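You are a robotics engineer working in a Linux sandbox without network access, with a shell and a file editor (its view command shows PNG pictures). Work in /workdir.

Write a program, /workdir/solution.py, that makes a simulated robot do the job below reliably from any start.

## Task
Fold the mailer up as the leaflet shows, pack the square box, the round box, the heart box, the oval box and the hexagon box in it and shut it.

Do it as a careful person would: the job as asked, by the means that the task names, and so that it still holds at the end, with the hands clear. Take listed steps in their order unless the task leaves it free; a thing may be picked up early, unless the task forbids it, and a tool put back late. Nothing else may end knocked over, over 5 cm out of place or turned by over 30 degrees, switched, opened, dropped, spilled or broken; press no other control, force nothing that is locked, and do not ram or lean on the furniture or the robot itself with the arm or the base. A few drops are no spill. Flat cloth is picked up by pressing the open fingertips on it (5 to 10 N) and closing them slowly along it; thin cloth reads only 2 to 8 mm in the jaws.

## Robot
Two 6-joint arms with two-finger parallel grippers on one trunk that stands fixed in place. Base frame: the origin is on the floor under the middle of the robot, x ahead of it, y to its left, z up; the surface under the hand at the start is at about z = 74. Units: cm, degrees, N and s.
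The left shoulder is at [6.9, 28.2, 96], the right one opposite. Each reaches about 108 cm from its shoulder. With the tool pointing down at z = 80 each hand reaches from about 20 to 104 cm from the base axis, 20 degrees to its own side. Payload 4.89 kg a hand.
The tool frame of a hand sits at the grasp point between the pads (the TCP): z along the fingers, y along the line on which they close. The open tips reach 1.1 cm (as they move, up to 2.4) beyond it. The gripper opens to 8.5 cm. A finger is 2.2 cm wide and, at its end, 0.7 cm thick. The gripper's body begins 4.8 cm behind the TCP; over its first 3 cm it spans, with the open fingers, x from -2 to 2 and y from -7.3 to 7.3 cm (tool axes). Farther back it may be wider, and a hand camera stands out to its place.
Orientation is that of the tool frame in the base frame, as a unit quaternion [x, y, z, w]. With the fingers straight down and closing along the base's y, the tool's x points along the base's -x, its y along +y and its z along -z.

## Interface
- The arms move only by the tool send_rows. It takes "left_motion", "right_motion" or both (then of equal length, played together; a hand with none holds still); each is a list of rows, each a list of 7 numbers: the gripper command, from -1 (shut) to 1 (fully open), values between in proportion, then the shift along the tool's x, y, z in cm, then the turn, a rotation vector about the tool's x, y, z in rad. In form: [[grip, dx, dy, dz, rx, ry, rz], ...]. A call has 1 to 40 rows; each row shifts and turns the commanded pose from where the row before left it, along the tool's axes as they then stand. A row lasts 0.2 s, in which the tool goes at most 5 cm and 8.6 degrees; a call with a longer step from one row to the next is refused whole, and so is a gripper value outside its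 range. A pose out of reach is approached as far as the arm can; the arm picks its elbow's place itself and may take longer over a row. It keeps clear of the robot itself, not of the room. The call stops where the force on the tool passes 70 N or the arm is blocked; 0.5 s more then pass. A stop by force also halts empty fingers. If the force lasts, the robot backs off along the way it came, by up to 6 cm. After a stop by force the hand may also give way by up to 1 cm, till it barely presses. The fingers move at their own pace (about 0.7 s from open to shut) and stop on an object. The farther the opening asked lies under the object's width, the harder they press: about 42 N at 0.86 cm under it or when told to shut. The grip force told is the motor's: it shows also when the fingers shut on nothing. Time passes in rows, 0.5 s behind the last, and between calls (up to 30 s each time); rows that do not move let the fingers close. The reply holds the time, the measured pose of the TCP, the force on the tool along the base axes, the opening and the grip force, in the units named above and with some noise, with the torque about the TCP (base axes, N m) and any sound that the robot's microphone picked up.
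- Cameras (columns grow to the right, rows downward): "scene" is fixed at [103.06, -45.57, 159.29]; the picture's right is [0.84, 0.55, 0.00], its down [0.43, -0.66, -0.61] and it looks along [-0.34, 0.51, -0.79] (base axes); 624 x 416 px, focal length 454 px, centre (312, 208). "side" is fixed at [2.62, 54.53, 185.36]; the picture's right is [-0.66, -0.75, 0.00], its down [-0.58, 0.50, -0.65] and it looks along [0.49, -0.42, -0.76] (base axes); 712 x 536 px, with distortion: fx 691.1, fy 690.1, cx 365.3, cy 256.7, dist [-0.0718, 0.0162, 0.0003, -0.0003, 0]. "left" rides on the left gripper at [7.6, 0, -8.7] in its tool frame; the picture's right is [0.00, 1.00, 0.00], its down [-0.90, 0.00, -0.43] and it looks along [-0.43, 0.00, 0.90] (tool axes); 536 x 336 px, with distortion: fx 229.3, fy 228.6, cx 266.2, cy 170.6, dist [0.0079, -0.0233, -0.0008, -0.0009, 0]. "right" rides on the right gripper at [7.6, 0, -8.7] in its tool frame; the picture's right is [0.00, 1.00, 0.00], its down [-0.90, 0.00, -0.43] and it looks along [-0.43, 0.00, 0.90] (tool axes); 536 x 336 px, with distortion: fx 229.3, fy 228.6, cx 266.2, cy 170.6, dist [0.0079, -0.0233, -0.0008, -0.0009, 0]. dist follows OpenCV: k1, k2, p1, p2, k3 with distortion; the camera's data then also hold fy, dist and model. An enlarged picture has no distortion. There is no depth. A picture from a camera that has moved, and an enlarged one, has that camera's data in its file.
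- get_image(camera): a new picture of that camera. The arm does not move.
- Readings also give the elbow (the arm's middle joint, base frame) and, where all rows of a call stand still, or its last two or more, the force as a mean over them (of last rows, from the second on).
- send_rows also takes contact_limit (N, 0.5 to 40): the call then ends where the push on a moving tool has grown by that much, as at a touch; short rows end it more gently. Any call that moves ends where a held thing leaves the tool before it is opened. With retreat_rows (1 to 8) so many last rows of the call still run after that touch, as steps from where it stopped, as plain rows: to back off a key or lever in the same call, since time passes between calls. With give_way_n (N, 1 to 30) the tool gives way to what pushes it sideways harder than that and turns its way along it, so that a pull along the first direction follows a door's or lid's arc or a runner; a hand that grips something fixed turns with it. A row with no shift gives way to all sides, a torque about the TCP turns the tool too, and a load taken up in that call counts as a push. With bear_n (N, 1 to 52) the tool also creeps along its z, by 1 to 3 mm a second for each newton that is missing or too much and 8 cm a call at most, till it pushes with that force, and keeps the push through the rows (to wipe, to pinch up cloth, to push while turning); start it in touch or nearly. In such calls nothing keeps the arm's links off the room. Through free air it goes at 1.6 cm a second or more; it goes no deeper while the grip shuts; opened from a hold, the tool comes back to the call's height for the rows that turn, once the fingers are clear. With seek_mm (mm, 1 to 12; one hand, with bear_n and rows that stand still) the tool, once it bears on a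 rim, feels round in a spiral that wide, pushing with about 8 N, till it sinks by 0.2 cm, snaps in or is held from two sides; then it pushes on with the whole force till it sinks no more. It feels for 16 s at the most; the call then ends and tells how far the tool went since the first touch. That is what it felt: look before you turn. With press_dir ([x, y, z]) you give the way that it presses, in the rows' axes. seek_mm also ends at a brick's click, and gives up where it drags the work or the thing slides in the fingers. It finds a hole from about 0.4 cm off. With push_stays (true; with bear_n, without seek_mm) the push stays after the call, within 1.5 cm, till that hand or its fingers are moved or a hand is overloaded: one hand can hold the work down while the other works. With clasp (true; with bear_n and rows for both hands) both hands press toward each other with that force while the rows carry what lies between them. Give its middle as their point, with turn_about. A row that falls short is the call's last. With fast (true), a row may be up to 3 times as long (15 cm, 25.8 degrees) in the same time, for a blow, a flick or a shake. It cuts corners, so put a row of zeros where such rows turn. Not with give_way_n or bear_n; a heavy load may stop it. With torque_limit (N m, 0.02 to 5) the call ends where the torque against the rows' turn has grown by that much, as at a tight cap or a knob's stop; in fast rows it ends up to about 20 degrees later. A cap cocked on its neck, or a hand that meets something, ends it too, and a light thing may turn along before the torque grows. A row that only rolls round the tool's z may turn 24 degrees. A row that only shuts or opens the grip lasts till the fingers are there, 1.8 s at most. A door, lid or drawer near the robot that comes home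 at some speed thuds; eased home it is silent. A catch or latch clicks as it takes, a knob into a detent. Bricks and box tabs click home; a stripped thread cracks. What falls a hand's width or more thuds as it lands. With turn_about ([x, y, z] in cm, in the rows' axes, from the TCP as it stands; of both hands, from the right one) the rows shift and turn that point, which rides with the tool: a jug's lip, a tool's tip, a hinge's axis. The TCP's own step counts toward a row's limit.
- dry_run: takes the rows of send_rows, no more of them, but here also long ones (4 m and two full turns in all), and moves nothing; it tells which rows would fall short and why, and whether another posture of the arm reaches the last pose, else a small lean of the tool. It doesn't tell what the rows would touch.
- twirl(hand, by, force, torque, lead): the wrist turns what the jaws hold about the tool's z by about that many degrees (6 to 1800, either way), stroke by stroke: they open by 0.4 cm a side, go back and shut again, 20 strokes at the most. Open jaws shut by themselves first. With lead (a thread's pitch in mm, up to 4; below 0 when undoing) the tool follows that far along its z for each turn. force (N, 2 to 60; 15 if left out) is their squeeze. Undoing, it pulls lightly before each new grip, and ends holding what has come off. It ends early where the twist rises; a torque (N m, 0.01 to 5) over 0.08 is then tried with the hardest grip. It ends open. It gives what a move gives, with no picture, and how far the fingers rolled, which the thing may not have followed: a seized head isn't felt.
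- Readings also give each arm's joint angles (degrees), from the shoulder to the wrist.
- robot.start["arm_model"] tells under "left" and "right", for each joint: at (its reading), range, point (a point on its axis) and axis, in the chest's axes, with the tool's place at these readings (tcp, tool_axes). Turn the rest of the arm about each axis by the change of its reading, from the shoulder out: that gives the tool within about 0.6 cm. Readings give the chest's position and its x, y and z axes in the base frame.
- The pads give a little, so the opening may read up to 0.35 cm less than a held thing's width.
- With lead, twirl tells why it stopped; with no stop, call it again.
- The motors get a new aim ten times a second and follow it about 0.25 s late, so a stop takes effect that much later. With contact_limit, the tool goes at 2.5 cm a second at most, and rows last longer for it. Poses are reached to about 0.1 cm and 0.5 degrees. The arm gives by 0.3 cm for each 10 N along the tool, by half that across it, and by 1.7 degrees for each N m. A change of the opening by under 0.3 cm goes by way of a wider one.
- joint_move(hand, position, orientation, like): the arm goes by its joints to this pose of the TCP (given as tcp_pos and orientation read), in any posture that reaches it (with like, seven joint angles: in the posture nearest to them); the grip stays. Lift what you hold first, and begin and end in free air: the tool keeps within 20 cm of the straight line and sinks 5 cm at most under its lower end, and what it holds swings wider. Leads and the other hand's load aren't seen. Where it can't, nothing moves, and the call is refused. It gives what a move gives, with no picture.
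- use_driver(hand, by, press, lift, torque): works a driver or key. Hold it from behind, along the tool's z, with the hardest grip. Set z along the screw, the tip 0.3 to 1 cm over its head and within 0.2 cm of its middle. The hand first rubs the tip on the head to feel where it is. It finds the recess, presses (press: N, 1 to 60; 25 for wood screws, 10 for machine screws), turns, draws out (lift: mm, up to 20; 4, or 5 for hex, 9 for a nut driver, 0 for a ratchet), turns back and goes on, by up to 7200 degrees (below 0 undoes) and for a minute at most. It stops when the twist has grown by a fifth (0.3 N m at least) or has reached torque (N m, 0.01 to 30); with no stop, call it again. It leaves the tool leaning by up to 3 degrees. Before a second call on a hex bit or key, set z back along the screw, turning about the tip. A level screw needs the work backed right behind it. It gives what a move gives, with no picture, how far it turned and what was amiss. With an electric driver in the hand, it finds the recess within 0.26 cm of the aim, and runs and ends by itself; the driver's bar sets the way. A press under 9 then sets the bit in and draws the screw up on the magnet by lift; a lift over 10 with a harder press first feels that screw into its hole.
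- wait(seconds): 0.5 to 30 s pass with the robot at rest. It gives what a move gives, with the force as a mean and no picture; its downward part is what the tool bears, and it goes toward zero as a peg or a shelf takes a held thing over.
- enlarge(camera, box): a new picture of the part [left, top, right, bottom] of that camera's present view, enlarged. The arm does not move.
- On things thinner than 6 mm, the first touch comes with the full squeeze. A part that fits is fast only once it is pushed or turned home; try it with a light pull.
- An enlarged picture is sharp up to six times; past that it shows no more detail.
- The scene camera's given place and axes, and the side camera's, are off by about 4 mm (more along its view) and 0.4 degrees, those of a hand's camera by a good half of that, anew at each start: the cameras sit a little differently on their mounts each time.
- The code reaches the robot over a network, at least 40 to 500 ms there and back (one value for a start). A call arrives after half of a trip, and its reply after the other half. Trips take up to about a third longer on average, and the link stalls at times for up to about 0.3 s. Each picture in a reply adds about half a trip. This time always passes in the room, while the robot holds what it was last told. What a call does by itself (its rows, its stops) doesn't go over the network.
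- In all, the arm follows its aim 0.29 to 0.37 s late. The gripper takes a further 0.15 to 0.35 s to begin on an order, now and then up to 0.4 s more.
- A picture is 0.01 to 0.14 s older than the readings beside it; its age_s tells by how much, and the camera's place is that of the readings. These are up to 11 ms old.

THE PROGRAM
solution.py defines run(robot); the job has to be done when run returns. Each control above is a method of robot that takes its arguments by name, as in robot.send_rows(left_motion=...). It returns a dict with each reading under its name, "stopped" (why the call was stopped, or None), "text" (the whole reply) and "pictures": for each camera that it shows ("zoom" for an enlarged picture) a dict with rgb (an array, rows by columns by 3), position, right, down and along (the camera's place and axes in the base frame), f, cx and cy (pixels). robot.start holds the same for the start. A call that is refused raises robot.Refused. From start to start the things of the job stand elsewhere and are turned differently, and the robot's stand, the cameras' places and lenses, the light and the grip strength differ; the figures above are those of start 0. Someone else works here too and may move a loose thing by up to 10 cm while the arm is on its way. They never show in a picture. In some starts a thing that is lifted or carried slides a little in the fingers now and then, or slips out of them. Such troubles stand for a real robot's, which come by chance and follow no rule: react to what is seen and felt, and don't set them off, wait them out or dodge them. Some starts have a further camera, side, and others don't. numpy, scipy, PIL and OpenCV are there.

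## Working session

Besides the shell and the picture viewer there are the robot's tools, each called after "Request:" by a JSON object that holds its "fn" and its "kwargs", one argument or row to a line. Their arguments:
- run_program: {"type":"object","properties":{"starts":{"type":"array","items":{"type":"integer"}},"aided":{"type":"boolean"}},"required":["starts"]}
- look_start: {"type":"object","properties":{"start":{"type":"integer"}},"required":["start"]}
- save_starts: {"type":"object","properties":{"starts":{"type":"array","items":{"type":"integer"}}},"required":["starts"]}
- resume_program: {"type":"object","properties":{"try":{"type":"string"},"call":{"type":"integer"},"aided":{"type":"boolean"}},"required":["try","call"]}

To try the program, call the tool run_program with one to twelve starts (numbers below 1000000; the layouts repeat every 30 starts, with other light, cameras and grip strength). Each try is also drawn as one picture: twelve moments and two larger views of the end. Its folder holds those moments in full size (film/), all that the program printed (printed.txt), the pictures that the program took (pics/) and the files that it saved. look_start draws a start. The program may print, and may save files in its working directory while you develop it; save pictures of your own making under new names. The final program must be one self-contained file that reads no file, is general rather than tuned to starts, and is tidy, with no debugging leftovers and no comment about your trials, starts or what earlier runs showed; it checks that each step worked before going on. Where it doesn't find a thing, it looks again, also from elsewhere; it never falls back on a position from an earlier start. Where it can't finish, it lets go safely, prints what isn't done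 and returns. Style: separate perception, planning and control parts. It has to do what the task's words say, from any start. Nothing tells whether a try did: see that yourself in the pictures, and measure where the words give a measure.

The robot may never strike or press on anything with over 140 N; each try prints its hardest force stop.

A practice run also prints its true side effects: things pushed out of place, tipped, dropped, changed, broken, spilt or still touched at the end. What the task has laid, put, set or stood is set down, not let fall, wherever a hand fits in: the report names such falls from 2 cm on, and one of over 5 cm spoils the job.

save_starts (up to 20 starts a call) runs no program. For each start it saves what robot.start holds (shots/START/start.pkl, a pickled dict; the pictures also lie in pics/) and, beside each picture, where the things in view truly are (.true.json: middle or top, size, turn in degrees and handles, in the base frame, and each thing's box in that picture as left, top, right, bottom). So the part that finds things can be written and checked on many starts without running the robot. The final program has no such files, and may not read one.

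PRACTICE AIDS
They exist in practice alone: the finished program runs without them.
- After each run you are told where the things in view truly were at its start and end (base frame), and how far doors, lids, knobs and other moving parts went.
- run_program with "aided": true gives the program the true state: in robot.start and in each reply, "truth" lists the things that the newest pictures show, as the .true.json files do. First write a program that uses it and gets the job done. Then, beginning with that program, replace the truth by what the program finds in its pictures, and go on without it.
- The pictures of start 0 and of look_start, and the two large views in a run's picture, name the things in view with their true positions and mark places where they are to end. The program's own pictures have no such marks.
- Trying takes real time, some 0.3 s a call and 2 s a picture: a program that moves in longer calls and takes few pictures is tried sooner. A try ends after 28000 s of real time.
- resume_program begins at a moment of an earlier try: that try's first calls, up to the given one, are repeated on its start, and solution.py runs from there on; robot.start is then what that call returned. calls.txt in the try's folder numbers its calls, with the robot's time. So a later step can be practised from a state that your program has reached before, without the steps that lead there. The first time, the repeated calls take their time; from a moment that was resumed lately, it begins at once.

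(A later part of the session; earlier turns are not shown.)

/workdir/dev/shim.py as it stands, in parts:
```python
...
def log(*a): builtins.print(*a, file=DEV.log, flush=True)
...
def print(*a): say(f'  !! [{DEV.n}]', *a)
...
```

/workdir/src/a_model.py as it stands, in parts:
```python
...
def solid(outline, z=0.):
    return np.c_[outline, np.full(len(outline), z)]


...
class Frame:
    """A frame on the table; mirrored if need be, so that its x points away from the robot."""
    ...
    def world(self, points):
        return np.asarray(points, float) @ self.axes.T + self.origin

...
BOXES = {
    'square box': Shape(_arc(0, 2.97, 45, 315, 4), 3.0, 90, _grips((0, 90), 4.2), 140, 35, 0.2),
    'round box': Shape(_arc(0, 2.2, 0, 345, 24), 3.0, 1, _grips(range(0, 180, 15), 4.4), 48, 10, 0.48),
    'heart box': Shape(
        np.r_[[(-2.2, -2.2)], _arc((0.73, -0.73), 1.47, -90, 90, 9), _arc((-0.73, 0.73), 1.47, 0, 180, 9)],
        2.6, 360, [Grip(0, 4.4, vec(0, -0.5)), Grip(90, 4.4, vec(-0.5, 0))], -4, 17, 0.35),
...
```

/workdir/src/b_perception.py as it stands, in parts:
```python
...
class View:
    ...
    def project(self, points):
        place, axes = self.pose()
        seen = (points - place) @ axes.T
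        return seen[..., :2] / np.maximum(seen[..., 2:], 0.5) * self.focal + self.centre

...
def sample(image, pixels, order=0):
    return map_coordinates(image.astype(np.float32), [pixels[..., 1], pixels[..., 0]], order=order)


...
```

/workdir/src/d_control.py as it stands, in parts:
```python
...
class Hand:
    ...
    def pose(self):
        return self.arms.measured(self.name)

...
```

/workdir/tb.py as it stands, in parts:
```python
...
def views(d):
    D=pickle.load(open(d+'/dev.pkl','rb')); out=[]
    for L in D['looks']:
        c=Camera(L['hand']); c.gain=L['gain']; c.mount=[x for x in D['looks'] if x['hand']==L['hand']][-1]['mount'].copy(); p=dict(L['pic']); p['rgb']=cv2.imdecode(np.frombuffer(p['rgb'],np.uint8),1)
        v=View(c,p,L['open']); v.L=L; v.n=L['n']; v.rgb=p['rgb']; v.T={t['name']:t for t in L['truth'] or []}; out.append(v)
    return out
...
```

Request:
{"fn": "run_program", "kwargs": {
  "starts": [14,17,18,19],
  "aided": true
}}

```text
start 14: the program ran to its end; ended at 1168 s after 454 calls; force stops 0; side effects: none; picture: runs/057_start14/film.png
truly, at the start (base frame, cm): mailer middle [76.0, -5.9, 74.1], turned 19.0 degrees; square box middle [79.9, -27.2, 75.5], turned 158.0 degrees; mailer inside top [76.0, -5.8, 74.3], turned 19.0 degrees; round box middle [70.4, 27.3, 75.5], turned 149.0 degrees; heart box middle [70.6, -30.1, 75.3], turned 144.0 degrees; oval box middle [87.2, 16.8, 75.4], turned 125.0 degrees; hexagon box middle [91.2, -33.0, 75.5], turned 38.0 degrees; mailer left lid wing middle [60.5, 8.1, 74.1], turned to 0.0 degrees (shut 90.0, open 0.0); mailer lid flap middle [67.7, 18.9, 74.1], turned to 0.0 degrees (shut 90.0, open 0.0); mailer lid middle [70.3, 11.1, 74.1], turned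 to 0.0 degrees (shut 90.0, open 0.0); mailer left back ear middle [62.5, -0.8, 74.1], turned to 0.0 degrees (shut 90.0, open 0.0); mailer back wall middle [73.1, 2.8, 74.1], turned to -0.0 degrees (shut 90.0, open 0.0); mailer right lid wing middle [80.0, 14.6, 74.1], turned to 0.0 degrees (shut 90.0, open 0.0); mailer left front ear middle [68.4, -18.4, 74.1], turned to -0.0 degrees (shut 90.0, open 0.0); mailer left side middle [65.4, -9.5, 74.1], turned to 0.0 degrees (shut 90.0, open 0.0); mailer right back ear middle [83.7, 6.3, 74.1], turned to 0.0 degrees (shut 90.0, open 0.0)
truly, at the end (base frame, cm): mailer middle [68.2, -9.5, 74.1], turned 0.0 degrees; square box middle [73.0, -11.5, 76.4], turned 91.0 degrees; mailer inside top [68.2, -9.3, 74.3], turned 0.0 degrees; round box middle [62.5, -11.9, 75.8], turned -122.0 degrees; heart box middle [69.0, -5.5, 75.6], turned -137.0 degrees; oval box middle [68.1, -12.1, 75.7], turned 180.0 degrees; hexagon box middle [63.3, -6.8, 76.5], turned -180.0 degrees; mailer wall top middle [68.2, -16.3, 78.2], turned to 93.2 degrees (shut 90.0, open 0.0); mailer right back ear middle [75.0, -2.3, 76.2], turned to 81.0 degrees (shut 90.0, open 0.0); mailer right side middle [77.3, -9.4, 76.2], turned to 89.6 degrees (shut 90.0, open 0.0); mailer inner wall middle [68.2, -15.9, 76.2], turned to 85.8 degrees (shut 90.0, open 0.0); mailer right front ear middle [74.8, -16.3, 76.2], turned to 89.5 degrees (shut 90.0, open 0.0); mailer front wall middle [68.2, -16.7, 76.2], turned to 89.3 degrees (shut 90.0, open 0.0); mailer left back ear middle [61.3, -2.2, 76.2], turned to 78.9 degrees (shut 90.0, open 0.0); mailer back wall middle [68.1, -0.2, 74.1], turned to 0.0 degrees (shut 90.0, open 0.0); mailer left side middle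 [59.0, -9.5, 76.2], turned to 89.7 degrees (shut 90.0, open 0.0)
truly, parts that move: mailer left lid wing turns from 90 (shut) to 0 (open) degrees: 0 at the start, -0.5 to 161.1 on the way, 96.2 at the end; mailer lid flap turns from 90 (shut) to 0 (open) degrees: 0 at the start, 0 to 129.8 on the way, 74.8 at the end; mailer lid turns from 90 (shut) to 0 (open) degrees: 0 at the start, -0.1 to 0.3 on the way, -0 at the end; mailer left back ear turns from 90 (shut) to 0 (open) degrees: 0 at the start, -46.5 to 137.7 on the way, 78.9 at the end; mailer back wall turns from 90 (shut) to 0 (open) degrees: -0 at the start, -0.2 to 0.3 on the way, 0 at the end; mailer right lid wing turns from 90 (shut) to 0 (open) degrees: 0 at the start, 0 to 158.1 on the way, 94.3 at the end; mailer left front ear turns from 90 (shut) to 0 (open) degrees: -0 at the start, -46.5 to 144.5 on the way, 89.5 at the end; mailer left side turns from 90 (shut) to 0 (open) degrees: 0 at the start, -1.1 to 150.9 on the way, 89.7 at the end
DROP square box at [ 7.25 -8.53  8.85] -> [  6.85 -10.35   2.1 ] tilt 90
  !! [243] pack the square box: forced drop
DROP round box at [-0.49 22.95  9.08] -> [-0.5  22.25  1.8 ] tilt 0
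  !! [281] pack the round box: forced drop
  !! [309] pack the heart box: stopped in row 4 (right hand): the held thing left the tool; the commanded pose is now the measured one
DROP oval box at [10.57 13.16  9.09] -> [ 9.92 11.63  2.3 ] tilt 37
  !! [345] pack the oval box: forced drop
  !! [366] pack the oval box: the oval box does not stand in its place
  !! [377] pack the oval box: something is in the way of the fingers
  !! [389] pack the oval box: something is in the way of the fingers
DROP hexagon box at [ 5.31 -7.04  9.1 ] -> [ 4.55 -9.18  2.2 ] tilt 90
  !! [434] pack the hexagon box: forced drop
cpu 55 t 1167.2

start 17: the program ran to its end; ended at 1459 s after 632 calls; force stops 0; side effects: square box was let fall 4 cm into its place; picture: runs/057_start17/film.png
truly, at the start (base frame, cm): mailer middle [77.1, -12.4, 74.1], turned 21.0 degrees; square box middle [78.9, -37.2, 75.5], turned 174.0 degrees; mailer inside top [77.0, -12.2, 74.3], turned 21.0 degrees; round box middle [65.4, 25.6, 75.5], turned 12.0 degrees; heart box middle [62.6, -32.3, 75.3], turned -45.0 degrees; oval box middle [87.0, 20.6, 75.4], turned 97.0 degrees; hexagon box middle [98.3, -34.1, 75.5], turned -96.0 degrees; mailer lid flap middle [67.9, 12.1, 74.1], turned to 0.0 degrees (shut 90.0, open 0.0); mailer left front ear middle [69.9, -25.1, 74.1], turned to -0.0 degrees (shut 90.0, open 0.0); mailer left lid wing middle [61.1, 1.0, 74.1], turned to 0.0 degrees (shut 90.0, open 0.0); mailer lid middle [70.8, 4.4, 74.1], turned to -0.0 degrees (shut 90.0, open 0.0); mailer left side middle [66.6, -16.4, 74.1], turned to 0.0 degrees (shut 90.0, open 0.0); mailer inner wall middle [82.0, -25.5, 74.1], turned to 0.0 degrees (shut 90.0, open 0.0);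 mailer wall top middle [81.2, -23.3, 74.1], turned to -0.0 degrees (shut 90.0, open 0.0); mailer front wall middle [80.3, -21.0, 74.1], turned to -0.0 degrees (shut 90.0, open 0.0); mailer left back ear middle [63.4, -7.8, 74.1], turned to 0.0 degrees (shut 90.0, open 0.0)
truly, at the end (base frame, cm): mailer middle [69.8, -14.4, 74.1], turned 2.0 degrees; square box middle [75.6, -16.5, 76.4], turned -178.0 degrees; mailer inside top [69.8, -14.2, 74.3], turned 2.0 degrees; round box middle [63.4, 8.3, 76.5], turned -178.0 degrees; heart box middle [63.5, -37.1, 75.3], turned -50.0 degrees; oval box middle [87.0, 20.6, 75.4], turned 97.0 degrees; hexagon box middle [98.3, -34.1, 75.5], turned -96.0 degrees; mailer lid flap middle [68.9, 10.5, 75.7], turned to 79.5 degrees (shut 90.0, open 0.0); mailer left lid wing middle [60.6, 3.5, 75.7], turned to 97.2 degrees (shut 90.0, open 0.0); mailer lid middle [69.2, 3.6, 74.1], turned to -0.0 degrees (shut 90.0, open 0.0); mailer right lid wing middle [77.7, 4.1, 75.7], turned to 96.6 degrees (shut 90.0, open 0.0); mailer left back ear middle [62.7, -7.3, 76.2], turned to 79.2 degrees (shut 90.0, open 0.0); mailer back wall middle [69.4, -5.1, 74.1], turned to 0.0 degrees (shut 90.0, open 0.0); mailer right back ear middle [76.4, -6.9, 76.2], turned to 78.7 degrees (shut 90.0, open 0.0); mailer left side middle [60.6, -14.7, 76.2], turned to 89.9 degrees (shut 90.0, open 0.0); mailer right side middle [78.9, -14.0, 76.2], turned to 89.8 degrees (shut 90.0, open 0.0)
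truly, parts that move: mailer lid flap turns from 90 (shut) to 0 (open) degrees: 0 at the start, 0 to 136.4 on the way, 79.5 at the end; mailer left front ear turns from 90 (shut) to 0 (open) degrees: -0 at the start, -56 to 142.9 on the way, 89.5 at the end; mailer left lid wing turns from 90 (shut) to 0 (open) degrees: 0 at the start, 0 to 164.8 on the way, 97.2 at the end; mailer lid turns from 90 (shut) to 0 (open) degrees: -0 at the start, -0.5 to 0.3 on the way, -0 at the end; mailer left side turns from 90 (shut) to 0 (open) degrees: 0 at the start, -0.1 to 153.5 on the way, 89.9 at the end; mailer inner wall turns from 90 (shut) to 0 (open) degrees: 0 at the start, -0.2 to 108.5 on the way, 85.5 at the end; mailer wall top turns from 90 (shut) to 0 (open) degrees: -0 at the start, -0 to 97.7 on the way, 93.5 at the end; mailer front wall turns from 90 (shut) to 0 (open) degrees: -0 at the start, -0 to 90 on the way, 89.3 at the end
  !! [206] fold the wings and the flap: something is in the way of the fingers
DROP square box at [ 5.7  -4.91  9.14] -> [ 5.51 -2.46  2.4 ] tilt 90
  !! [262] pack the square box: forced drop
  !! [283] pack the square box: the square box is not in the jaws
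  !! [304] pack the square box: the square box is not seen clearly
  !! [326] pack the square box: the square box is not seen clearly
  !! [348] pack the square box: the square box is not seen clearly
GAVE UP pack the square box no success in 5 tries
DROP round box at [-0.79 23.17  8.73] -> [-0.79 20.64  2.5 ] tilt 90
  !! [364] pack the round box: forced drop
  !! [377] pack the round box: the round box is not in the jaws
  !! [391] pack the round box: the round box is not in the jaws
  !! [405] pack the round box: the round box is not in the jaws
  !! [419] pack the round box: the round box is not in the jaws
GAVE UP pack the round box no success in 5 tries
  !! [429] pack the heart box: the round box is not in the jaws
  !! [443] pack the heart box: the round box is not in the jaws
  !! [457] pack the heart box: the round box is not in the jaws
  !! [471] pack the heart box: the round box is not in the jaws
  !! [485] pack the heart box: the round box is not in the jaws
GAVE UP pack the heart box no success in 5 tries
  !! [495] pack the oval box: the round box is not in the jaws
  !! [509] pack the oval box: the round box is not in the jaws
  !! [523] pack the oval box: the round box is not in the jaws
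  !! [541] pack the oval box: the round box is not in the jaws
  !! [559] pack the oval box: the round box is not in the jaws
GAVE UP pack the oval box no success in 5 tries
  !! [569] pack the hexagon box: the round box is not in the jaws
  !! [583] pack the hexagon box: the round box is not in the jaws
  !! [597] pack the hexagon box: the round box is not in the jaws
  !! [615] pack the hexagon box: the round box is not in the jaws
  !! [629] pack the hexagon box: the round box is not in the jaws
GAVE UP pack the hexagon box no success in 5 tries
cpu 97 t 1458.8

start 18: the program ran to its end; ended at 1424 s after 550 calls; force stops 0; side effects: sample square on the floor; sample round on the floor; sample hexagon was dropped, not set down; sample oval was dropped, not set down; oval box was let fall 6 cm into its place; hexagon box was let fall 5 cm into its place; picture: runs/057_start18/film.png
truly, at the start (base frame, cm): mailer middle [82.4, -11.0, 74.1], turned -7.0 degrees; square box middle [97.7, -34.3, 75.5], turned -85.0 degrees; mailer inside top [82.5, -10.9, 74.3], turned -7.0 degrees; round box middle [70.6, 22.8, 75.5], turned 37.0 degrees; heart box middle [76.5, -37.8, 75.3], turned 111.0 degrees; oval box middle [84.9, 35.5, 75.4], turned -177.0 degrees; hexagon box middle [89.3, -37.4, 75.5], turned 101.0 degrees; mailer left lid wing middle [74.5, 8.3, 74.1], turned to 0.0 degrees (shut 90.0, open 0.0); mailer left front ear middle [70.2, -19.0, 74.1], turned to -0.0 degrees (shut 90.0, open 0.0); mailer left back ear middle [72.5, -0.6, 74.1], turned to 0.0 degrees (shut 90.0, open 0.0); mailer lid flap middle [85.6, 15.0, 74.1], turned to 0.0 degrees (shut 90.0, open 0.0); mailer lid middle [84.6, 6.8, 74.1], turned to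 0.0 degrees (shut 90.0, open 0.0); mailer inner wall middle [80.7, -24.9, 74.1], turned to 0.0 degrees (shut 90.0, open 0.0); mailer left side middle [71.3, -9.7, 74.1], turned to 0.0 degrees (shut 90.0, open 0.0); mailer wall top middle [81.0, -22.6, 74.1], turned to -0.0 degrees (shut 90.0, open 0.0); mailer front wall middle [81.3, -20.2, 74.1], turned to -0.0 degrees (shut 90.0, open 0.0)
truly, at the end (base frame, cm): mailer middle [39.1, -1.7, 4.4], turned 90.0 degrees; square box middle [42.2, 3.2, 2.1], turned -167.0 degrees; mailer inside top [39.3, -1.7, 4.3], turned 90.0 degrees; round box middle [46.1, -1.4, 1.5], turned -157.0 degrees; heart box middle [79.5, -6.0, 75.3], turned -91.0 degrees; oval box middle [79.4, 13.8, 75.4], turned -180.0 degrees; hexagon box middle [74.0, -14.8, 75.5], turned -179.0 degrees; leaflet middle [110.6, 3.1, 87.3], turned -73.0 degrees
truly, parts that move: mailer left lid wing turns from 90 (shut) to 0 (open) degrees: 0 at the start, 0 to 162.6 on the way, 97.2 at the end; mailer left front ear turns from 90 (shut) to 0 (open) degrees: -0 at the start, -44.1 to 141.4 on the way, 89.5 at the end; mailer left back ear turns from 90 (shut) to 0 (open) degrees: 0 at the start, -44.1 to 139.1 on the way, 77.2 at the end; mailer lid flap turns from 90 (shut) to 0 (open) degrees: 0 at the start, 0 to 136.2 on the way, 77.7 at the end; mailer lid turns from 90 (shut) to 0 (open) degrees: 0 at the start, -0.2 to 0.2 on the way, -0 at the end; mailer inner wall turns from 90 (shut) to 0 (open) degrees: 0 at the start, -0.2 to 122.9 on the way, 89.6 at the end; mailer left side turns from 90 (shut) to 0 (open) degrees: 0 at the start, -1.4 to 150.2 on the way, 89.7 at the end; mailer wall top turns from 90 (shut) to 0 (open) degrees: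 -0 at the start, -0 to 95.4 on the way, 89.5 at the end
DROP square box at [ 9.17 -7.16  9.11] -> [11.72 -6.25  2.1 ] tilt 90
  !! [238] pack the square box: forced drop
  !! [260] pack the square box: the square box is not seen clearly
DROP round box at [-4.72 23.69  8.92] -> [-4.77 20.89  2.5 ] tilt 90
  !! [298] pack the round box: forced drop
  !! [311] pack the round box: the round box is not in the jaws
DROP heart box at [ 2.05 -8.09  8.54] -> [ 2.61 -9.    2.3 ] tilt 90
  !! [346] pack the heart box: forced drop
  !! [373] pack the heart box: the box has slipped out of the fingers
  [376] heard: thud, thud, thud, thud
GAVE UP pack the heart box the mailer is not to be seen
DROP oval box at [ 5.97 22.89  8.93] -> [ 5.9  22.88  1.4 ] tilt 0
  !! [438] pack the oval box: forced drop
GAVE UP pack the oval box the mailer is not to be seen
DROP hexagon box at [ 0.82 -5.52  8.92] -> [ 0.68 -5.75  1.5 ] tilt 0
  !! [501] pack the hexagon box: forced drop
GAVE UP pack the hexagon box the mailer is not to be seen
cpu 169 t 1423.3

start 19: the program ran to its end; ended at 1022 s after 466 calls; force stops 0; side effects: square box was let fall 3 cm into its place; picture: runs/057_start19/film.png
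truly, at the start (base frame, cm): mailer middle [77.2, -10.8, 74.1], turned -5.0 degrees; square box middle [71.2, -37.0, 75.5], turned -166.0 degrees; mailer inside top [77.2, -10.6, 74.3], turned -5.0 degrees; round box middle [85.2, 21.4, 75.5], turned -106.0 degrees; heart box middle [92.7, -37.0, 75.3], turned -83.0 degrees; oval box middle [65.6, 19.9, 75.4], turned -72.0 degrees; hexagon box middle [103.0, -36.0, 75.5], turned -12.0 degrees; mailer left lid wing middle [68.6, 8.2, 74.1], turned to 0.0 degrees (shut 90.0, open 0.0); mailer lid flap middle [79.5, 15.3, 74.1], turned to 0.0 degrees (shut 90.0, open 0.0); mailer lid middle [78.8, 7.1, 74.1], turned to 0.0 degrees (shut 90.0, open 0.0); mailer left back ear middle [66.9, -0.7, 74.1], turned to 0.0 degrees (shut 90.0, open 0.0); mailer back wall middle [78.0, -1.6, 74.1], turned to -0.0 degrees (shut 90.0, open 0.0); mailer left front ear middle [65.3, -19.2, 74.1], turned to -0.0 degrees (shut 90.0, open 0.0); mailer right lid wing middle [89.0, 6.4, 74.1], turned to 0.0 degrees (shut 90.0, open 0.0); mailer inner wall middle [76.0, -24.7, 74.1], turned to 0.0 degrees (shut 90.0, open 0.0); mailer left side middle [66.1, -9.8, 74.1], turned to 0.0 degrees (shut 90.0, open 0.0)
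truly, at the end (base frame, cm): mailer middle [89.4, 24.9, 74.1], turned 20.0 degrees; square box middle [97.2, 23.6, 76.4], turned -161.0 degrees; mailer inside top [89.4, 25.1, 74.3], turned 20.0 degrees; round box middle [76.0, 43.6, 76.5], turned -160.0 degrees; heart box middle [92.7, -37.0, 75.3], turned -83.0 degrees; oval box middle [63.7, 36.8, 75.4], turned -57.0 degrees; hexagon box middle [103.0, -36.0, 75.5], turned -12.0 degrees; mailer left lid wing middle [75.1, 39.1, 75.7], turned to 88.4 degrees (shut 90.0, open 0.0); mailer lid flap middle [81.1, 48.4, 75.7], turned to 78.7 degrees (shut 90.0, open 0.0); mailer lid middle [83.4, 41.8, 74.1], turned to -0.0 degrees (shut 90.0, open 0.0); mailer left back ear middle [80.5, 29.4, 76.2], turned to 80.2 degrees (shut 90.0, open 0.0); mailer back wall middle [86.3, 33.6, 74.1], turned to -0.0 degrees (shut 90.0, open 0.0); mailer right lid wing middle [91.4, 44.9, 75.7], turned to 94.4 degrees (shut 90.0, open 0.0); mailer right back ear middle [93.5, 34.1, 76.2], turned to 78.9 degrees (shut 90.0, open 0.0); mailer left side middle [80.8, 21.9, 76.2], turned to 89.6 degrees (shut 90.0, open 0.0); mailer right side middle [98.1, 28.0, 76.2], turned to 89.7 degrees (shut 90.0, open 0.0)
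truly, parts that move: mailer left lid wing turns from 90 (shut) to 0 (open) degrees: 0 at the start, -0.2 to 165.3 on the way, 88.4 at the end; mailer lid flap turns from 90 (shut) to 0 (open) degrees: 0 at the start, -0.1 to 137.6 on the way, 78.7 at the end; mailer lid turns from 90 (shut) to 0 (open) degrees: 0 at the start, -3 to 0.2 on the way, -0 at the end; mailer left back ear turns from 90 (shut) to 0 (open) degrees: 0 at the start, -27.9 to 140.3 on the way, 80.2 at the end; mailer back wall turns from 90 (shut) to 0 (open) degrees: -0 at the start, -1.5 to 0.3 on the way, -0 at the end; mailer left front ear turns from 90 (shut) to 0 (open) degrees: -0 at the start, -27.9 to 139.7 on the way, 89.5 at the end; mailer right lid wing turns from 90 (shut) to 0 (open) degrees: 0 at the start, 0 to 158.5 on the way, 94.4 at the end; mailer inner wall turns from 90 (shut) to 0 (open) degrees: 0 at the start, -0.2 to 124.2 on the way, 85.9 at the end
  !! [42] raise the sides: the round box is not in the jaws
DROP square box at [ 5.13 -5.6   9.04] -> [ 5.21 -4.06  2.4 ] tilt 90
  !! [263] pack the square box: forced drop
  !! [285] pack the square box: the square box is not seen clearly
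  !! [307] pack the square box: the square box is not seen clearly
  !! [329] pack the square box: the square box is not seen clearly
  !! [351] pack the square box: the square box is not seen clearly
GAVE UP pack the square box no success in 5 tries
DROP round box at [-5.57 23.92  9.21] -> [-5.61 21.63  2.5 ] tilt 90
  !! [367] pack the round box: forced drop
  !! [385] pack the round box: the mailer has moved
GAVE UP pack the round box no grasp of the square box is within reach
GAVE UP pack the heart box no grasp of the square box is within reach
GAVE UP pack the oval box no grasp of the square box is within reach
GAVE UP pack the hexagon box no grasp of the square box is within reach
cpu 63 t 1021.8
```

```bash
cd /workdir && ls runs/057_start14/pics | grep -i zoom; cat mont.py; python3 - <<'E'
import glob,cv2,numpy as np
fs=sorted(glob.glob('runs/057_*/pics/*zoom*.png'))
ims=[cv2.resize(cv2.imread(f),(330,231)) for f in fs]
print(fs)
while len(ims)%4: ims.append(np.zeros_like(ims[0]))
cv2.imwrite('pics/m.png',np.vstack([np.hstack(ims[i:i+4]) for i in range(0,len(ims),4)]))
E
```

```text
289_zoom.json
289_zoom.png
329_zoom.json
329_zoom.png
396_zoom.json
396_zoom.png
488_zoom.json
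488_zoom.png
import sys, cv2, numpy as np
# mont.py out cols width files...
out,cols,w=sys.argv[1],int(sys.argv[2]),int(sys.argv[3])
ims=[]
for f in sys.argv[4:]:
    im=cv2.imread(f); im=cv2.resize(im,(w,int(w*im.shape[0]/im.shape[1])),interpolation=cv2.INTER_AREA)
    cv2.putText(im,f.split('/')[-1][:-4],(3,14),0,0.5,(0,255,255),1); ims.append(im)
h=max(i.shape[0] for i in ims)
ims=[np.pad(i,((0,h-i.shape[0]),(0,0),(0,0))) for i in ims]
while len(ims)%cols: ims.append(np.zeros_like(ims[0]))
cv2.imwrite(out,np.vstack([np.hstack(ims[j:j+cols]) for j in range(0,len(ims),cols)]))
['runs/057_start14/pics/289_zoom.png', 'runs/057_start14/pics/329_zoom.png', 'runs/057_start14/pics/396_zoom.png', 'runs/057_start14/pics/488_zoom.png', 'runs/057_start17/pics/308_zoom.png', 'runs/057_start17/pics/414_zoom.png', 'runs/057_start18/pics/283_zoom.png', 'runs/057_start18/pics/346_zoom.png', 'runs/057_start18/pics/396_zoom.png', 'runs/057_start18/pics/492_zoom.png', 'runs/057_start18/pics/557_zoom.png', 'runs/057_start19/pics/309_zoom.png', 'runs/057_start19/pics/417_zoom.png']
```

View /workdir/pics/m.png

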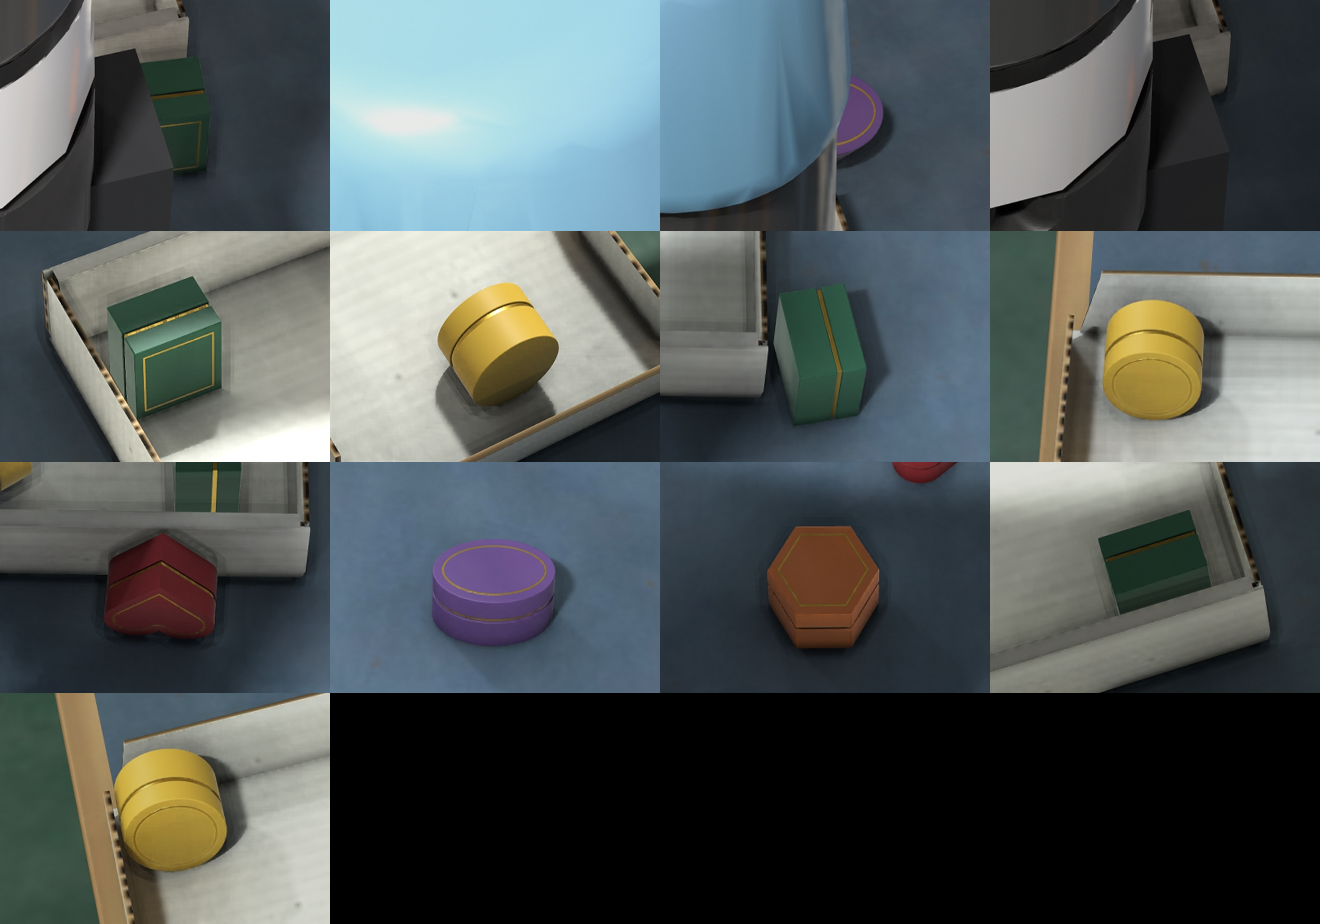

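```bash
cd /workdir && sed -n '/^\[364\]/,/^\[378\]/p' runs/057_start18/log.txt | cut -c1-170; echo; sed -n '/^\[37[0-9]\]/,/^\[386\]/p' runs/057_start19/log.txt | cut -c1-170 | tail -22; echo; sed -n '/==== 4/,/^\[222\]/p' runs/057_start17/log.txt | cut -c1-170
```

```text
[370] 809 l15 p=[ 0.13 21.08 21.18] e=[ 0.13  0.08 -0.21] F=[0.1 0.3 0.7] o=8.51/0
[370] 809 r15 p=[ 0.03 -5.16 21.22] e=[ 0.03 -0.16 -0.17] F=[0.1 1.  0.8] o=8.53/0
   FIT [371, 372] q=0.92 [68.92 -8.79 -0.11] d=[-0.01  0.04 -0.13] {} | fw=89 iw=86 l=0 lf=79 lfe=90 llw=99 rfe=90 rlw=95 wt=93 dM=[-0.02 -0.01] 0.1
   BOX 371 square box 0.66 [ 74.46 -12.25   5.69] [0.36 0.65] 5 90
   BOX 372 square box 0.84 [ 74.41 -14.5   86.69] [ 0.31 -1.6 ] 86 90
   BOX 371 round box 0.93 [62.95 13.92  4.14] [-0.35  1.12] 0 90
   BOX 372 round box 0.82 [62.95 12.43  0.61] [-0.35 -0.37] 1 90
[373] 815 r15 p=[ -6.8  -33.55  26.11] e=[ 0.05 -0.33  0.11] F=[-0.3  0.2  0.7] o=8.53/0
[374] 817 l7 p=[-5.84 22.75 10.11] e=[ 0.17  0.05 -0.18] F=[-0.2  0.3 -0.4] o=8.51/0
   BOX 375 round box 0.87 [63.18 12.23 32.74] [-0.12 -0.57] 1 90
[376] 820 l5 p=[-5.58 21.08 10.11] e=[ 0.2   0.07 -0.18] F=[ 0.  -0.5 -0.2] o=6.59/0
[377] 821 l1 p=[-5.56 21.    7.18] e=[ 0.22 -0.01 -0.11] F=[ 0.8  0.5 -0.6] o=6.59/0
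[378] 824 l8 p=[-5.58 21.    3.14] e=[ 0.2  -0.01 -0.15] F=[-1.   0.8  0.1] o=6.59/0
[379] 830 l1 p=[-5.6  21.    3.21] e=[ 0.18 -0.01 -0.08] F=[ 0.8 -0.2  2.3] o=4.56/33
[380] 832 l4 p=[-5.61 21.05  8.71] e=[ 0.17  0.04 -0.28] F=[-0.8  0.9 -0.6] o=4.56/20
[381] 836 l15 p=[-5.42 -2.48  8.51] e=[ 0.18 -0.08 -0.48] F=[-1.   0.3 -0.5] o=4.56/20
   MISMATCH 0.331
[383] 838 l6 p=[-5.48 -2.46 16.61] e=[ 0.12 -0.06 -0.39] F=[-0.2 -0.  -1. ] o=4.56/21
[384] 840 l7 p=[ 0.14 -0.08 16.54] e=[ 0.14 -0.08 -0.46] F=[-0.5  0.1 -1. ] o=4.56/21
   FIT [385] q=0.00 [69.83 -7.25  1.06] d=[0.92 1.54 1.17] {} | bw=-2 l=-3 lbe=80 lf=79 llw=44 ls=90 rbe=79 rlw=94 rs=90 dM=[20.07  1.95] 88.9
  !! [385] pack the round box: the mailer has moved
[386] 842 l3 p=[ 0.13 -0.09 16.55] e=[ 0.13 -0.09 -0.45] F=[ 0.3 -0.5 -1.2] o=4.56/21

==== 4 fold the wings and the flap (call 173)
[174] 463 l4 p=[-0.13 24.68 21.31] e=[-0.13  0.18 -0.08] F=[ 0.2 -0.  -0.1] o=8.5/0
[175] 465 r8 p=[-0.07 13.61  8.04] e=[-0.07 -0.14 -0.58] F=[ 0.3 -0.  -0.2] o=0.0/29
[176] 468 r10 p=[-0.01 13.52  3.47] e=[-0.01 -0.23 -0.45] F=[ 0.9  -0.41  0.  ] o=0.0/29
[177] 470 r5 p=[ 0.01 13.49  2.84] e=[ 0.01 -0.26  0.72] F=[-3.42 -2.17 22.9 ] o=0.0/29
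[178] 472 r3 p=[-0.   13.48  2.82] e=[ 0.07 -0.23  1.22] F=[-4.81 -0.75 30.3 ] o=0.0/30
[179] 473 r3 p=[-0.01 13.48  2.82] e=[ 0.15 -0.21  1.51] F=[-4.32 -1.76 35.6 ] o=0.0/29
[180] 475 r3 p=[-0.01 13.47  2.82] e=[ 0.24 -0.19  1.65] F=[-3.59  0.74 36.7 ] o=0.0/29
   FIT [181] q=0.98 [69.27 -9.19  0.69] d=[0.08 0.09 0.12] {} | bw=0 l=0 lbe=80 lf=0 llw=0 ls=90 rbe=79 rlw=0 rs=90 dM=[-0.07 -0.11] -0.7
   BOX 181 round box 0.95 [65.4  25.62  2.54] [-0.    0.02] 1 0
   BOX 181 oval box 0.97 [87.07 20.63 94.99] [0.07 0.03] 178 0
[182] 481 l14 p=[-13.5   16.94   7.22] e=[ 0.3  -0.15 -0.25] F=[ 0.4 -0.2  0.6] o=0.0/31
[183] 484 l8 p=[-13.78  17.21   3.27] e=[ 0.02  0.12 -0.2 ] F=[ 0.01  0.5  -0.7 ] o=0.0/31
[184] 486 l5 p=[-13.64  17.23   1.91] e=[ 0.16  0.14 -0.36] F=[-0.1  0.2 -0.3] o=0.0/32
[185] 488 l5 p=[-13.08  17.24   2.  ] e=[-0.28  0.15 -0.27] F=[-5.92 -1.53  1.  ] o=0.0/29
[186] 489 l3 p=[-13.06  17.24   2.  ] e=[-0.55  0.15 -0.27] F=[-13.91  -0.53   2.3 ] o=0.0/29
[187] 492 l9 p=[-11.74  17.23   4.37] e=[-0.19  0.14 -0.01] F=[-11.8    0.44   6.5 ] o=0.0/29
[188] 494 l4 p=[-13.42  17.14   2.3 ] e=[ 0.18  0.05 -0.37] F=[ 0.8  -0.01 -0.8 ] o=0.0/31
[189] 500 l27 p=[-7.18 20.17  3.2 ] e=[-0.02  0.12  0.02] F=[-2.72 -1.77  2.6 ] o=0.0/31
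[190] 509 l40 p=[-7.16 20.19  3.18] e=[0.   0.14 0.  ] F=[-1.61 -0.88  2.6 ] o=0.0/32
[191] 510 l3 p=[-7.16 20.19  3.18] e=[0.   0.14 0.  ] F=[-1.21 -1.09  3.  ] o=0.0/31
[192] 513 l8 p=[-12.22  20.13   7.61] e=[-0.14  0.08 -0.13] F=[ 0.7  -0.11 -0.2 ] o=0.0/32
[193] 516 l10 p=[13.84 17.08  7.4 ] e=[ 0.04 -0.01 -0.07] F=[-0.3 -0.4  0.4] o=0.0/31
[194] 518 l8 p=[13.85 17.29  3.33] e=[ 0.05  0.2  -0.14] F=[0.5  0.29 0.1 ] o=0.0/30
[195] 520 l5 p=[13.85 17.27  2.42] e=[0.05 0.18 0.15] F=[1.31 0.48 6.2 ] o=0.0/31
[196] 522 l5 p=[13.2  17.34  2.41] e=[0.4  0.25 0.14] F=[10.58 -1.43  3.3 ] o=0.0/29
[197] 524 l3 p=[13.2  17.34  2.41] e=[0.53 0.25 0.16] F=[9.51 1.09 3.6 ] o=0.0/29
[198] 526 l3 p=[13.18 17.34  2.42] e=[0.67 0.25 0.19] F=[13.91  1.03  4.  ] o=0.0/29
[199] 528 l9 p=[12.23 17.42  4.61] e=[0.67 0.33 0.26] F=[14.51  0.93  6.3 ] o=0.0/29
[200] 530 l4 p=[13.77 17.23  2.42] e=[ 0.17  0.14 -0.25] F=[ 0.19 -0.6   0.5 ] o=0.0/31
[201] 536 l26 p=[ 7.33 20.32  3.37] e=[ 0.09  0.28 -0.06] F=[ 1.78 -1.92  2.8 ] o=0.0/31
[202] 545 l40 p=[ 7.31 20.33  3.33] e=[ 0.07  0.29 -0.1 ] F=[ 1.58 -1.32  2.5 ] o=0.0/32
[203] 547 l3 p=[ 7.31 20.34  3.33] e=[ 0.07  0.3  -0.1 ] F=[ 1.88 -1.72  3.  ] o=0.0/32
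[204] 549 l8 p=[12.13 20.07  7.41] e=[ 0.05  0.03 -0.33] F=[-0.11 -0.5   0.1 ] o=0.0/32
[205] 553 l15 p=[-0.16 29.89  7.18] e=[-0.16  0.13 -0.17] F=[0.41 0.7  0.1 ] o=0.0/32
[206] 555 l8 p=[ 0.13 29.94  5.4 ] e=[0.13 0.18 2.05] F=[-1.28  1.52  3.4 ] o=0.0/29 stopped in row 6 (left hand): the force on the tool changed by as much as was asked; 
  !! [206] fold the wings and the flap: something is in the way of the fingers
[207] 558 l8 p=[ 0.04 29.92 12.91] e=[-0.08 -0.02 -0.09] F=[-0.1  0.4  0.1] o=0.0/32
[208] 561 r9 p=[ 0.07 13.26 12.87] e=[ 0.05 -0.11 -0.13] F=[-0.5  -0.09 -0.6 ] o=0.0/29
[209] 563 l9 p=[-0.13 21.22 21.3 ] e=[-0.13  0.22 -0.09] F=[-0.8   0.31  0.4 ] o=8.53/0
[209] 563 r9 p=[-0.14 -4.77 21.54] e=[-0.14  0.23  0.15] F=[0.21 0.5  0.3 ] o=8.54/0
   FIT [210, 211] q=0.94 [69.31 -9.25  0.48] d=[ 0.04 -0.06 -0.21] {} | fw=89 iw=85 l=0 lf=0 lfe=90 llw=99 rfe=90 rlw=97 wt=94 dM=[-0.01 -0.05] -0.5
   FIT [210, 211] q=0.95 [69.31 -9.26  0.82] d=[-0.   -0.    0.33] {'near wing': 100, 'far wing': 87, 'flap': 0} | fw=89 iw=85 l=0 lf=0 lfe=90 llw=99 rfe=90 rlw=97 wt=94 
   BOX 210 round box 0.44 [70.1  20.55 49.81] [-0.1  -1.25] 1 0
   BOX 211 round box 0.95 [70.23 21.82 -2.95] [0.03 0.02] 0 0
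   BOX 211 oval box 0.97 [87.05 20.68 95.68] [0.05 0.08] 179 0
[212] 572 r15 p=[ -7.8  -32.43  25.81] e=[-0.03  0.21 -0.19] F=[ 0.2 -0.1 -0.1] o=8.54/0
[213] 577 l15 p=[ 1.51 31.07 10.4 ] e=[0.15 0.01 0.11] F=[ 0.4  -0.01  0.5 ] o=8.53/0
   BOX 214 round box 0.93 [70.3 21.7 10.1] [ 0.1 -0.1] 0 0
[215] 580 l5 p=[ 1.48 30.97 10.43] e=[0.05 0.03 0.14] F=[-0.5  -0.29 -0.1 ] o=6.62/0
[216] 581 l1 p=[ 1.46 30.97  7.39] e=[0.03 0.03 0.1 ] F=[ 0.4   0.09 -0.1 ] o=6.62/0
[217] 584 l8 p=[ 1.44 30.9   3.44] e=[ 0.01 -0.04  0.15] F=[0.31 0.5  0.  ] o=6.62/0
[218] 586 l1 p=[ 1.44 30.9   3.45] e=[ 0.01 -0.04  0.16] F=[0.31 0.5  2.4 ] o=4.33/18
[219] 588 l4 p=[ 1.44 30.89  8.78] e=[ 0.01 -0.05  0.09] F=[-0.21 -0.5  -0.1 ] o=4.33/18
[220] 589 l5 p=[ 1.11 35.91  8.66] e=[-0.09  0.17 -0.03] F=[-0.1 -0.1  0. ] o=4.33/19
[221] 594 l20 p=[ 1.22 35.76  3.46] e=[0.02 0.02 0.57] F=[-0.2  0.2  1.1] o=4.33/18 stopped in row 20 (left hand): the force on the tool changed by as much as was asked; 
[222] 596 l1 p=[ 1.22 35.76  3.46] e=[0. 0. 0.] F=[ 0.2 -0.3  0.2] o=4.99/0
```

```bash
cd /workdir && cat bench.py | head -40; cat ov.py | head -30
```

```text
from ov import *
import re,tb,os
def cases(dirs):
    for d in dirs:
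        V={v.n:v for v in views(d)}; seen=set()
        for l in open(d+'/log.txt'):
            m=re.match(r'\s+FIT (\[.*?\])',l)
            if m and m[1] not in seen:
                seen.add(m[1]); vs=[V[n] for n in eval(m.group(1))]
                if len(vs)>2 or vs[0].L['frame'] is None or not any(t['name']=='mailer' for t in vs[0].L['truth']): continue
                if np.linalg.norm(vs[0].L['frame'][0][:2]-tframe(vs[0].L).pose[:2])>3: continue
                a=dict(vs[0].L['angles'])
                for v in vs: a.update(tangles(v.L))
                if abs(a.get('front wall',0)-89)>5 and a.get('front wall',0)>5: continue
                if a.get('lid',0)>50: a.update({'back wall':87,'lid':93})
                yield d,vs,tframe(vs[0].L),a
if __name__=='__main__':
    rng=np.random.default_rng(0); R={}
    for d,vs,fr,a in cases(sys.argv[1:]):
        st='flat' if a.get('near side',0)<5 else 'sides' if a.get('front wall',0)<5 else 'tray' if a.get('flap',0)<5 else 'tuck' if a.get('back wall',0)<20 else 'up' if a.get('lid',0)<20 else 'shut'
        f,_,q=fit_mailer(vs,fr.at(fr.pose+rng.normal(size=3)*(.5,.5,1.5)),a); e=f.pose-fr.pose
        g,_,q2=fit_mailer(vs,fr.at(fr.pose+np.r_[unit(rng.normal(size=2))*rng.uniform(2,7),rng.normal()*5]),a); bad=np.linalg.norm((g.pose-fr.pose)[:2])>.6
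        R.setdefault((st,len(vs)),[]).append([*np.abs(e),q,q2*bad])
        if os.environ.get('V') and (q<.6 or abs(e[:2]).max()>.35 or q2*bad>.5): print(d,[v.n for v in vs],st,e,round(q,2),'| bad',g.pose-fr.pose,round(q2,2))
    for k in sorted(R): a=np.array(R[k]); print(k,len(a),'mean',a.mean(0),'max',a.max(0),'minq',a[:,3].min().round(2))
from tb import *
from tb import _match_edges
def tangles(L,D=None):
    mir=L['frame'][1]; out={}
    for t in L['truth']:
        if 'now' in t:
            n=t['name'].replace('mailer ','').replace('lid wing','wing').replace('lid flap','flap'); n=n.replace('left','far' if mir else 'near').replace('right','near' if mir else 'far'); out[n]=t['now']
    return out
def tframe(L):
    t=[t for t in L['truth'] if t['name']=='mailer'][0]; return Frame(*t['centre'][:2],(t['yaw']+90)%180-90,L['frame'][1])
def draw(v,fr,a,k=2):
    im=cv2.undistort(v.rgb,np.array([[v.focal[0],0,v.centre[0]],[0,v.focal[1],v.centre[1]],[0,0,1]]),np.array(v.L['pic']['dist'])); im=cv2.resize(im[...,::-1],None,fx=k,fy=k,interpolation=cv2.INTER_CUBIC)
    ms=list(_match_edges(v,fr,a,3)); P=panel_poses(fr,a); hit=0
    for n,(ax,o) in P.items():
        cv2.polylines(im,[np.round((v.project(solid(PANELS[n].outline)@ax.T+o)+.5)*k-.5).astype(np.int32)],True,(255,128,0),1)
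    for _,n,flat,nor,px in ms:
        g=((v.project(flat@P[n][0].T+P[n][1])-px)*nor).sum(1); hit+=(abs(g)<1.5).sum()
        for p,e in zip(px,g): cv2.circle(im,tuple(np.round((p+.5)*k-.5).astype(int)),2,(0,200,0) if abs(e)<1.5 else (0,0,255),-1)
    cv2.putText(im,f'{v.n} {agreement([v],fr,a):.2f}',(5,25),0,.8,(0,255,255),2); return im
if __name__=='__main__':
    V={v.n:v for v in views(sys.argv[1])}; ims=[]
    for n in sys.argv[2:]:
        v=V[int(n)]; a={**v.L['angles'],**tangles(v.L)}; ims.append(draw(v,tframe(v.L),a,2.2)[100:620,250:950])
    while len(ims)%2: ims.append(ims[0]*0)
    cv2.imwrite('pics/m.png',np.vstack([np.hstack(ims[i:i+2]) for i in range(0,len(ims),2)]))
```

```bash
cd /workdir && cat tb.py; cat > tmp1.py <<'E'
from tb import *
import re,glob
np.set_printoptions(precision=1,suppress=True,linewidth=220)
R={};Sm={}
def ridge(v,p,q):
    rgb=v.rgbu
    c=[np.stack([sample(rgb[...,k],v.project(x),1) for k in range(3)],-1) for x in (p-q,p,p+q)]
    return np.median(np.linalg.norm(c[1]-(c[0]+c[2])/2,axis=-1)/np.linalg.norm(c[1],axis=-1))*100
def dense(o):
    return np.concatenate([np.linspace(a,b,max(int(np.linalg.norm(b-a)/.3),1),endpoint=False) for a,b in zip(o,np.roll(o,-1,0))])
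scales=np.arange(.6,.96,.03); zs=np.arange(.3,.85,.05)
for d in sorted(glob.glob('runs/05[46]_*')):
    V={v.n:v for v in views(d)}
    for l in open(d+'/log.txt'):
        m=re.match(r'\s+BOX (\d+) (\w+ box) (\S+) \[(.*?)\]',l)
        if m and float(m[3])>.93:
            v=V[int(m[1])]; box=np.array(m[4].split(),float); s=BOXES[m[2]]
            if v.pose()[0][2]>95 or np.linalg.norm(v.pose()[0][:2]-box[:2])>12: continue
            v.rgbu=cv2.undistort(v.rgb,np.array([[v.focal[0],0,v.centre[0]],[0,v.focal[1],v.centre[1]],[0,0,1]]),np.array(v.L['pic']['dist'])).astype(np.float32)
            o=dense(s.outline); F=Frame(*box); n=solid(o/np.linalg.norm(o,axis=1,keepdims=True))@F.axes.T
            R.setdefault(m[2],[]).append([ridge(v,F.world(solid(o*k,s.height)),.18*n) for k in scales])
            vis=((v.pose()[0]-F.origin)[:2]@n[:,:2].T)>6
            if vis.sum()>3: Sm.setdefault(m[2],[]).append([ridge(v,F.world(solid(o[vis],s.height*k)),.4*Z) for k in zs])
print(scales*100)
for k in R: print(k,len(R[k]),np.mean(R[k],0),'min',np.max(R[k],1).min().round(1))
print(zs*100)
for k in Sm: print(k,len(Sm[k]),np.mean(Sm[k],0))
E
python3 tmp1.py
```

```text
import pickle,glob,sys,time
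exec(''.join(open(f).read() for f in('src/a_model.py','src/b_perception.py')))
np.set_printoptions(precision=2,suppress=True,linewidth=200)
def views(d):
    D=pickle.load(open(d+'/dev.pkl','rb')); out=[]
    for L in D['looks']:
        c=Camera(L['hand']); c.gain=L['gain']; c.mount=[x for x in D['looks'] if x['hand']==L['hand']][-1]['mount'].copy(); p=dict(L['pic']); p['rgb']=cv2.imdecode(np.frombuffer(p['rgb'],np.uint8),1)
        v=View(c,p,L['open']); v.L=L; v.n=L['n']; v.rgb=p['rgb']; v.T={t['name']:t for t in L['truth'] or []}; out.append(v)
    return out
def table(d):
    st=pickle.load(open(sorted(glob.glob(d+'/ck_[1-9]*.pkl'))[0],'rb'))['table']; t=TableMap.__new__(TableMap); t.top=st['top']; t.edge=st['edge']; t.leaflet_distance=t.distance(st['leaflet']); t.xy=np.stack(np.indices(t.SIZE),-1)*t.CELL+t.CORNER; return t
if __name__=='__main__':
  R={}
  for d in sys.argv[1:]:
    tm=table(d)
    for v in views(d):
        for b in BOXES:
            t=time.time(); s,p=find_box(v,b,tm)
            if s>.45:
                if b not in v.T: print('ghost?',d,v.n,b,round(s,2),p); continue
                T=v.T[b]; P=BOXES[b].period; dist=np.linalg.norm(v.pose()[0]-T['centre']); e=turn(Z,-p[2])[:2,:2]@(p[:2]-T['centre'][:2]) if b[2]=='a' and b[0]=='h' else p[:2]-T['centre'][:2]
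                R.setdefault((b,dist<24),[]).append([s,*e,(p[2]-T['yaw']+P/2)%P-P/2,time.time()-t])
  for k in sorted(R):
    a=np.array(R[k]); print(k,len(a),'med',np.median(a,0),'p5',np.percentile(a,5,0),'p95',np.percentile(a,95,0))
[60. 63. 66. 69. 72. 75. 78. 81. 84. 87. 90. 93.]
heart box 17 [ 1.8  3.   6.2 12.7 13.6 11.8 20.8 18.1 10.4 16.1 13.  12.4] min 9.7
square box 18 [ 2.7  5.6 12.3 23.  18.7 16.8 31.8 25.6 14.  23.3 18.1 10.6] min 17.5
oval box 15 [ 2.8  4.8  6.6  5.7  7.5 12.9 13.5  8.4  7.3  9.1  9.3 10.2] min 8.8
hexagon box 2 [ 0.6  1.1  2.3  5.1  3.3  4.4 10.6  8.2  3.3  7.4 13.4 19.1] min 18.9
round box 3 [ 0.8  1.1  2.8  6.6  6.4  6.8 15.2 13.7  7.7  8.  13.4 17.7] min 14.7
[30. 35. 40. 45. 50. 55. 60. 65. 70. 75. 80.]
heart box 16 [4.8 4.9 3.8 4.  7.6 8.2 5.6 4.8 5.7 4.4 3.8]
square box 18 [ 2.2  3.3  6.   9.3  4.8 15.8 26.   9.1  8.6  9.2  4.9]
oval box 15 [2.9 2.6 2.4 2.5 4.1 5.4 3.8 3.  4.2 5.5 6.5]
hexagon box 2 [2.6 2.2 2.1 2.3 1.9 3.1 2.6 2.2 2.1 2.9 3.3]
round box 3 [2.8 2.  1.6 2.  2.9 4.1 5.  3.1 3.7 5.4 3.3]
```

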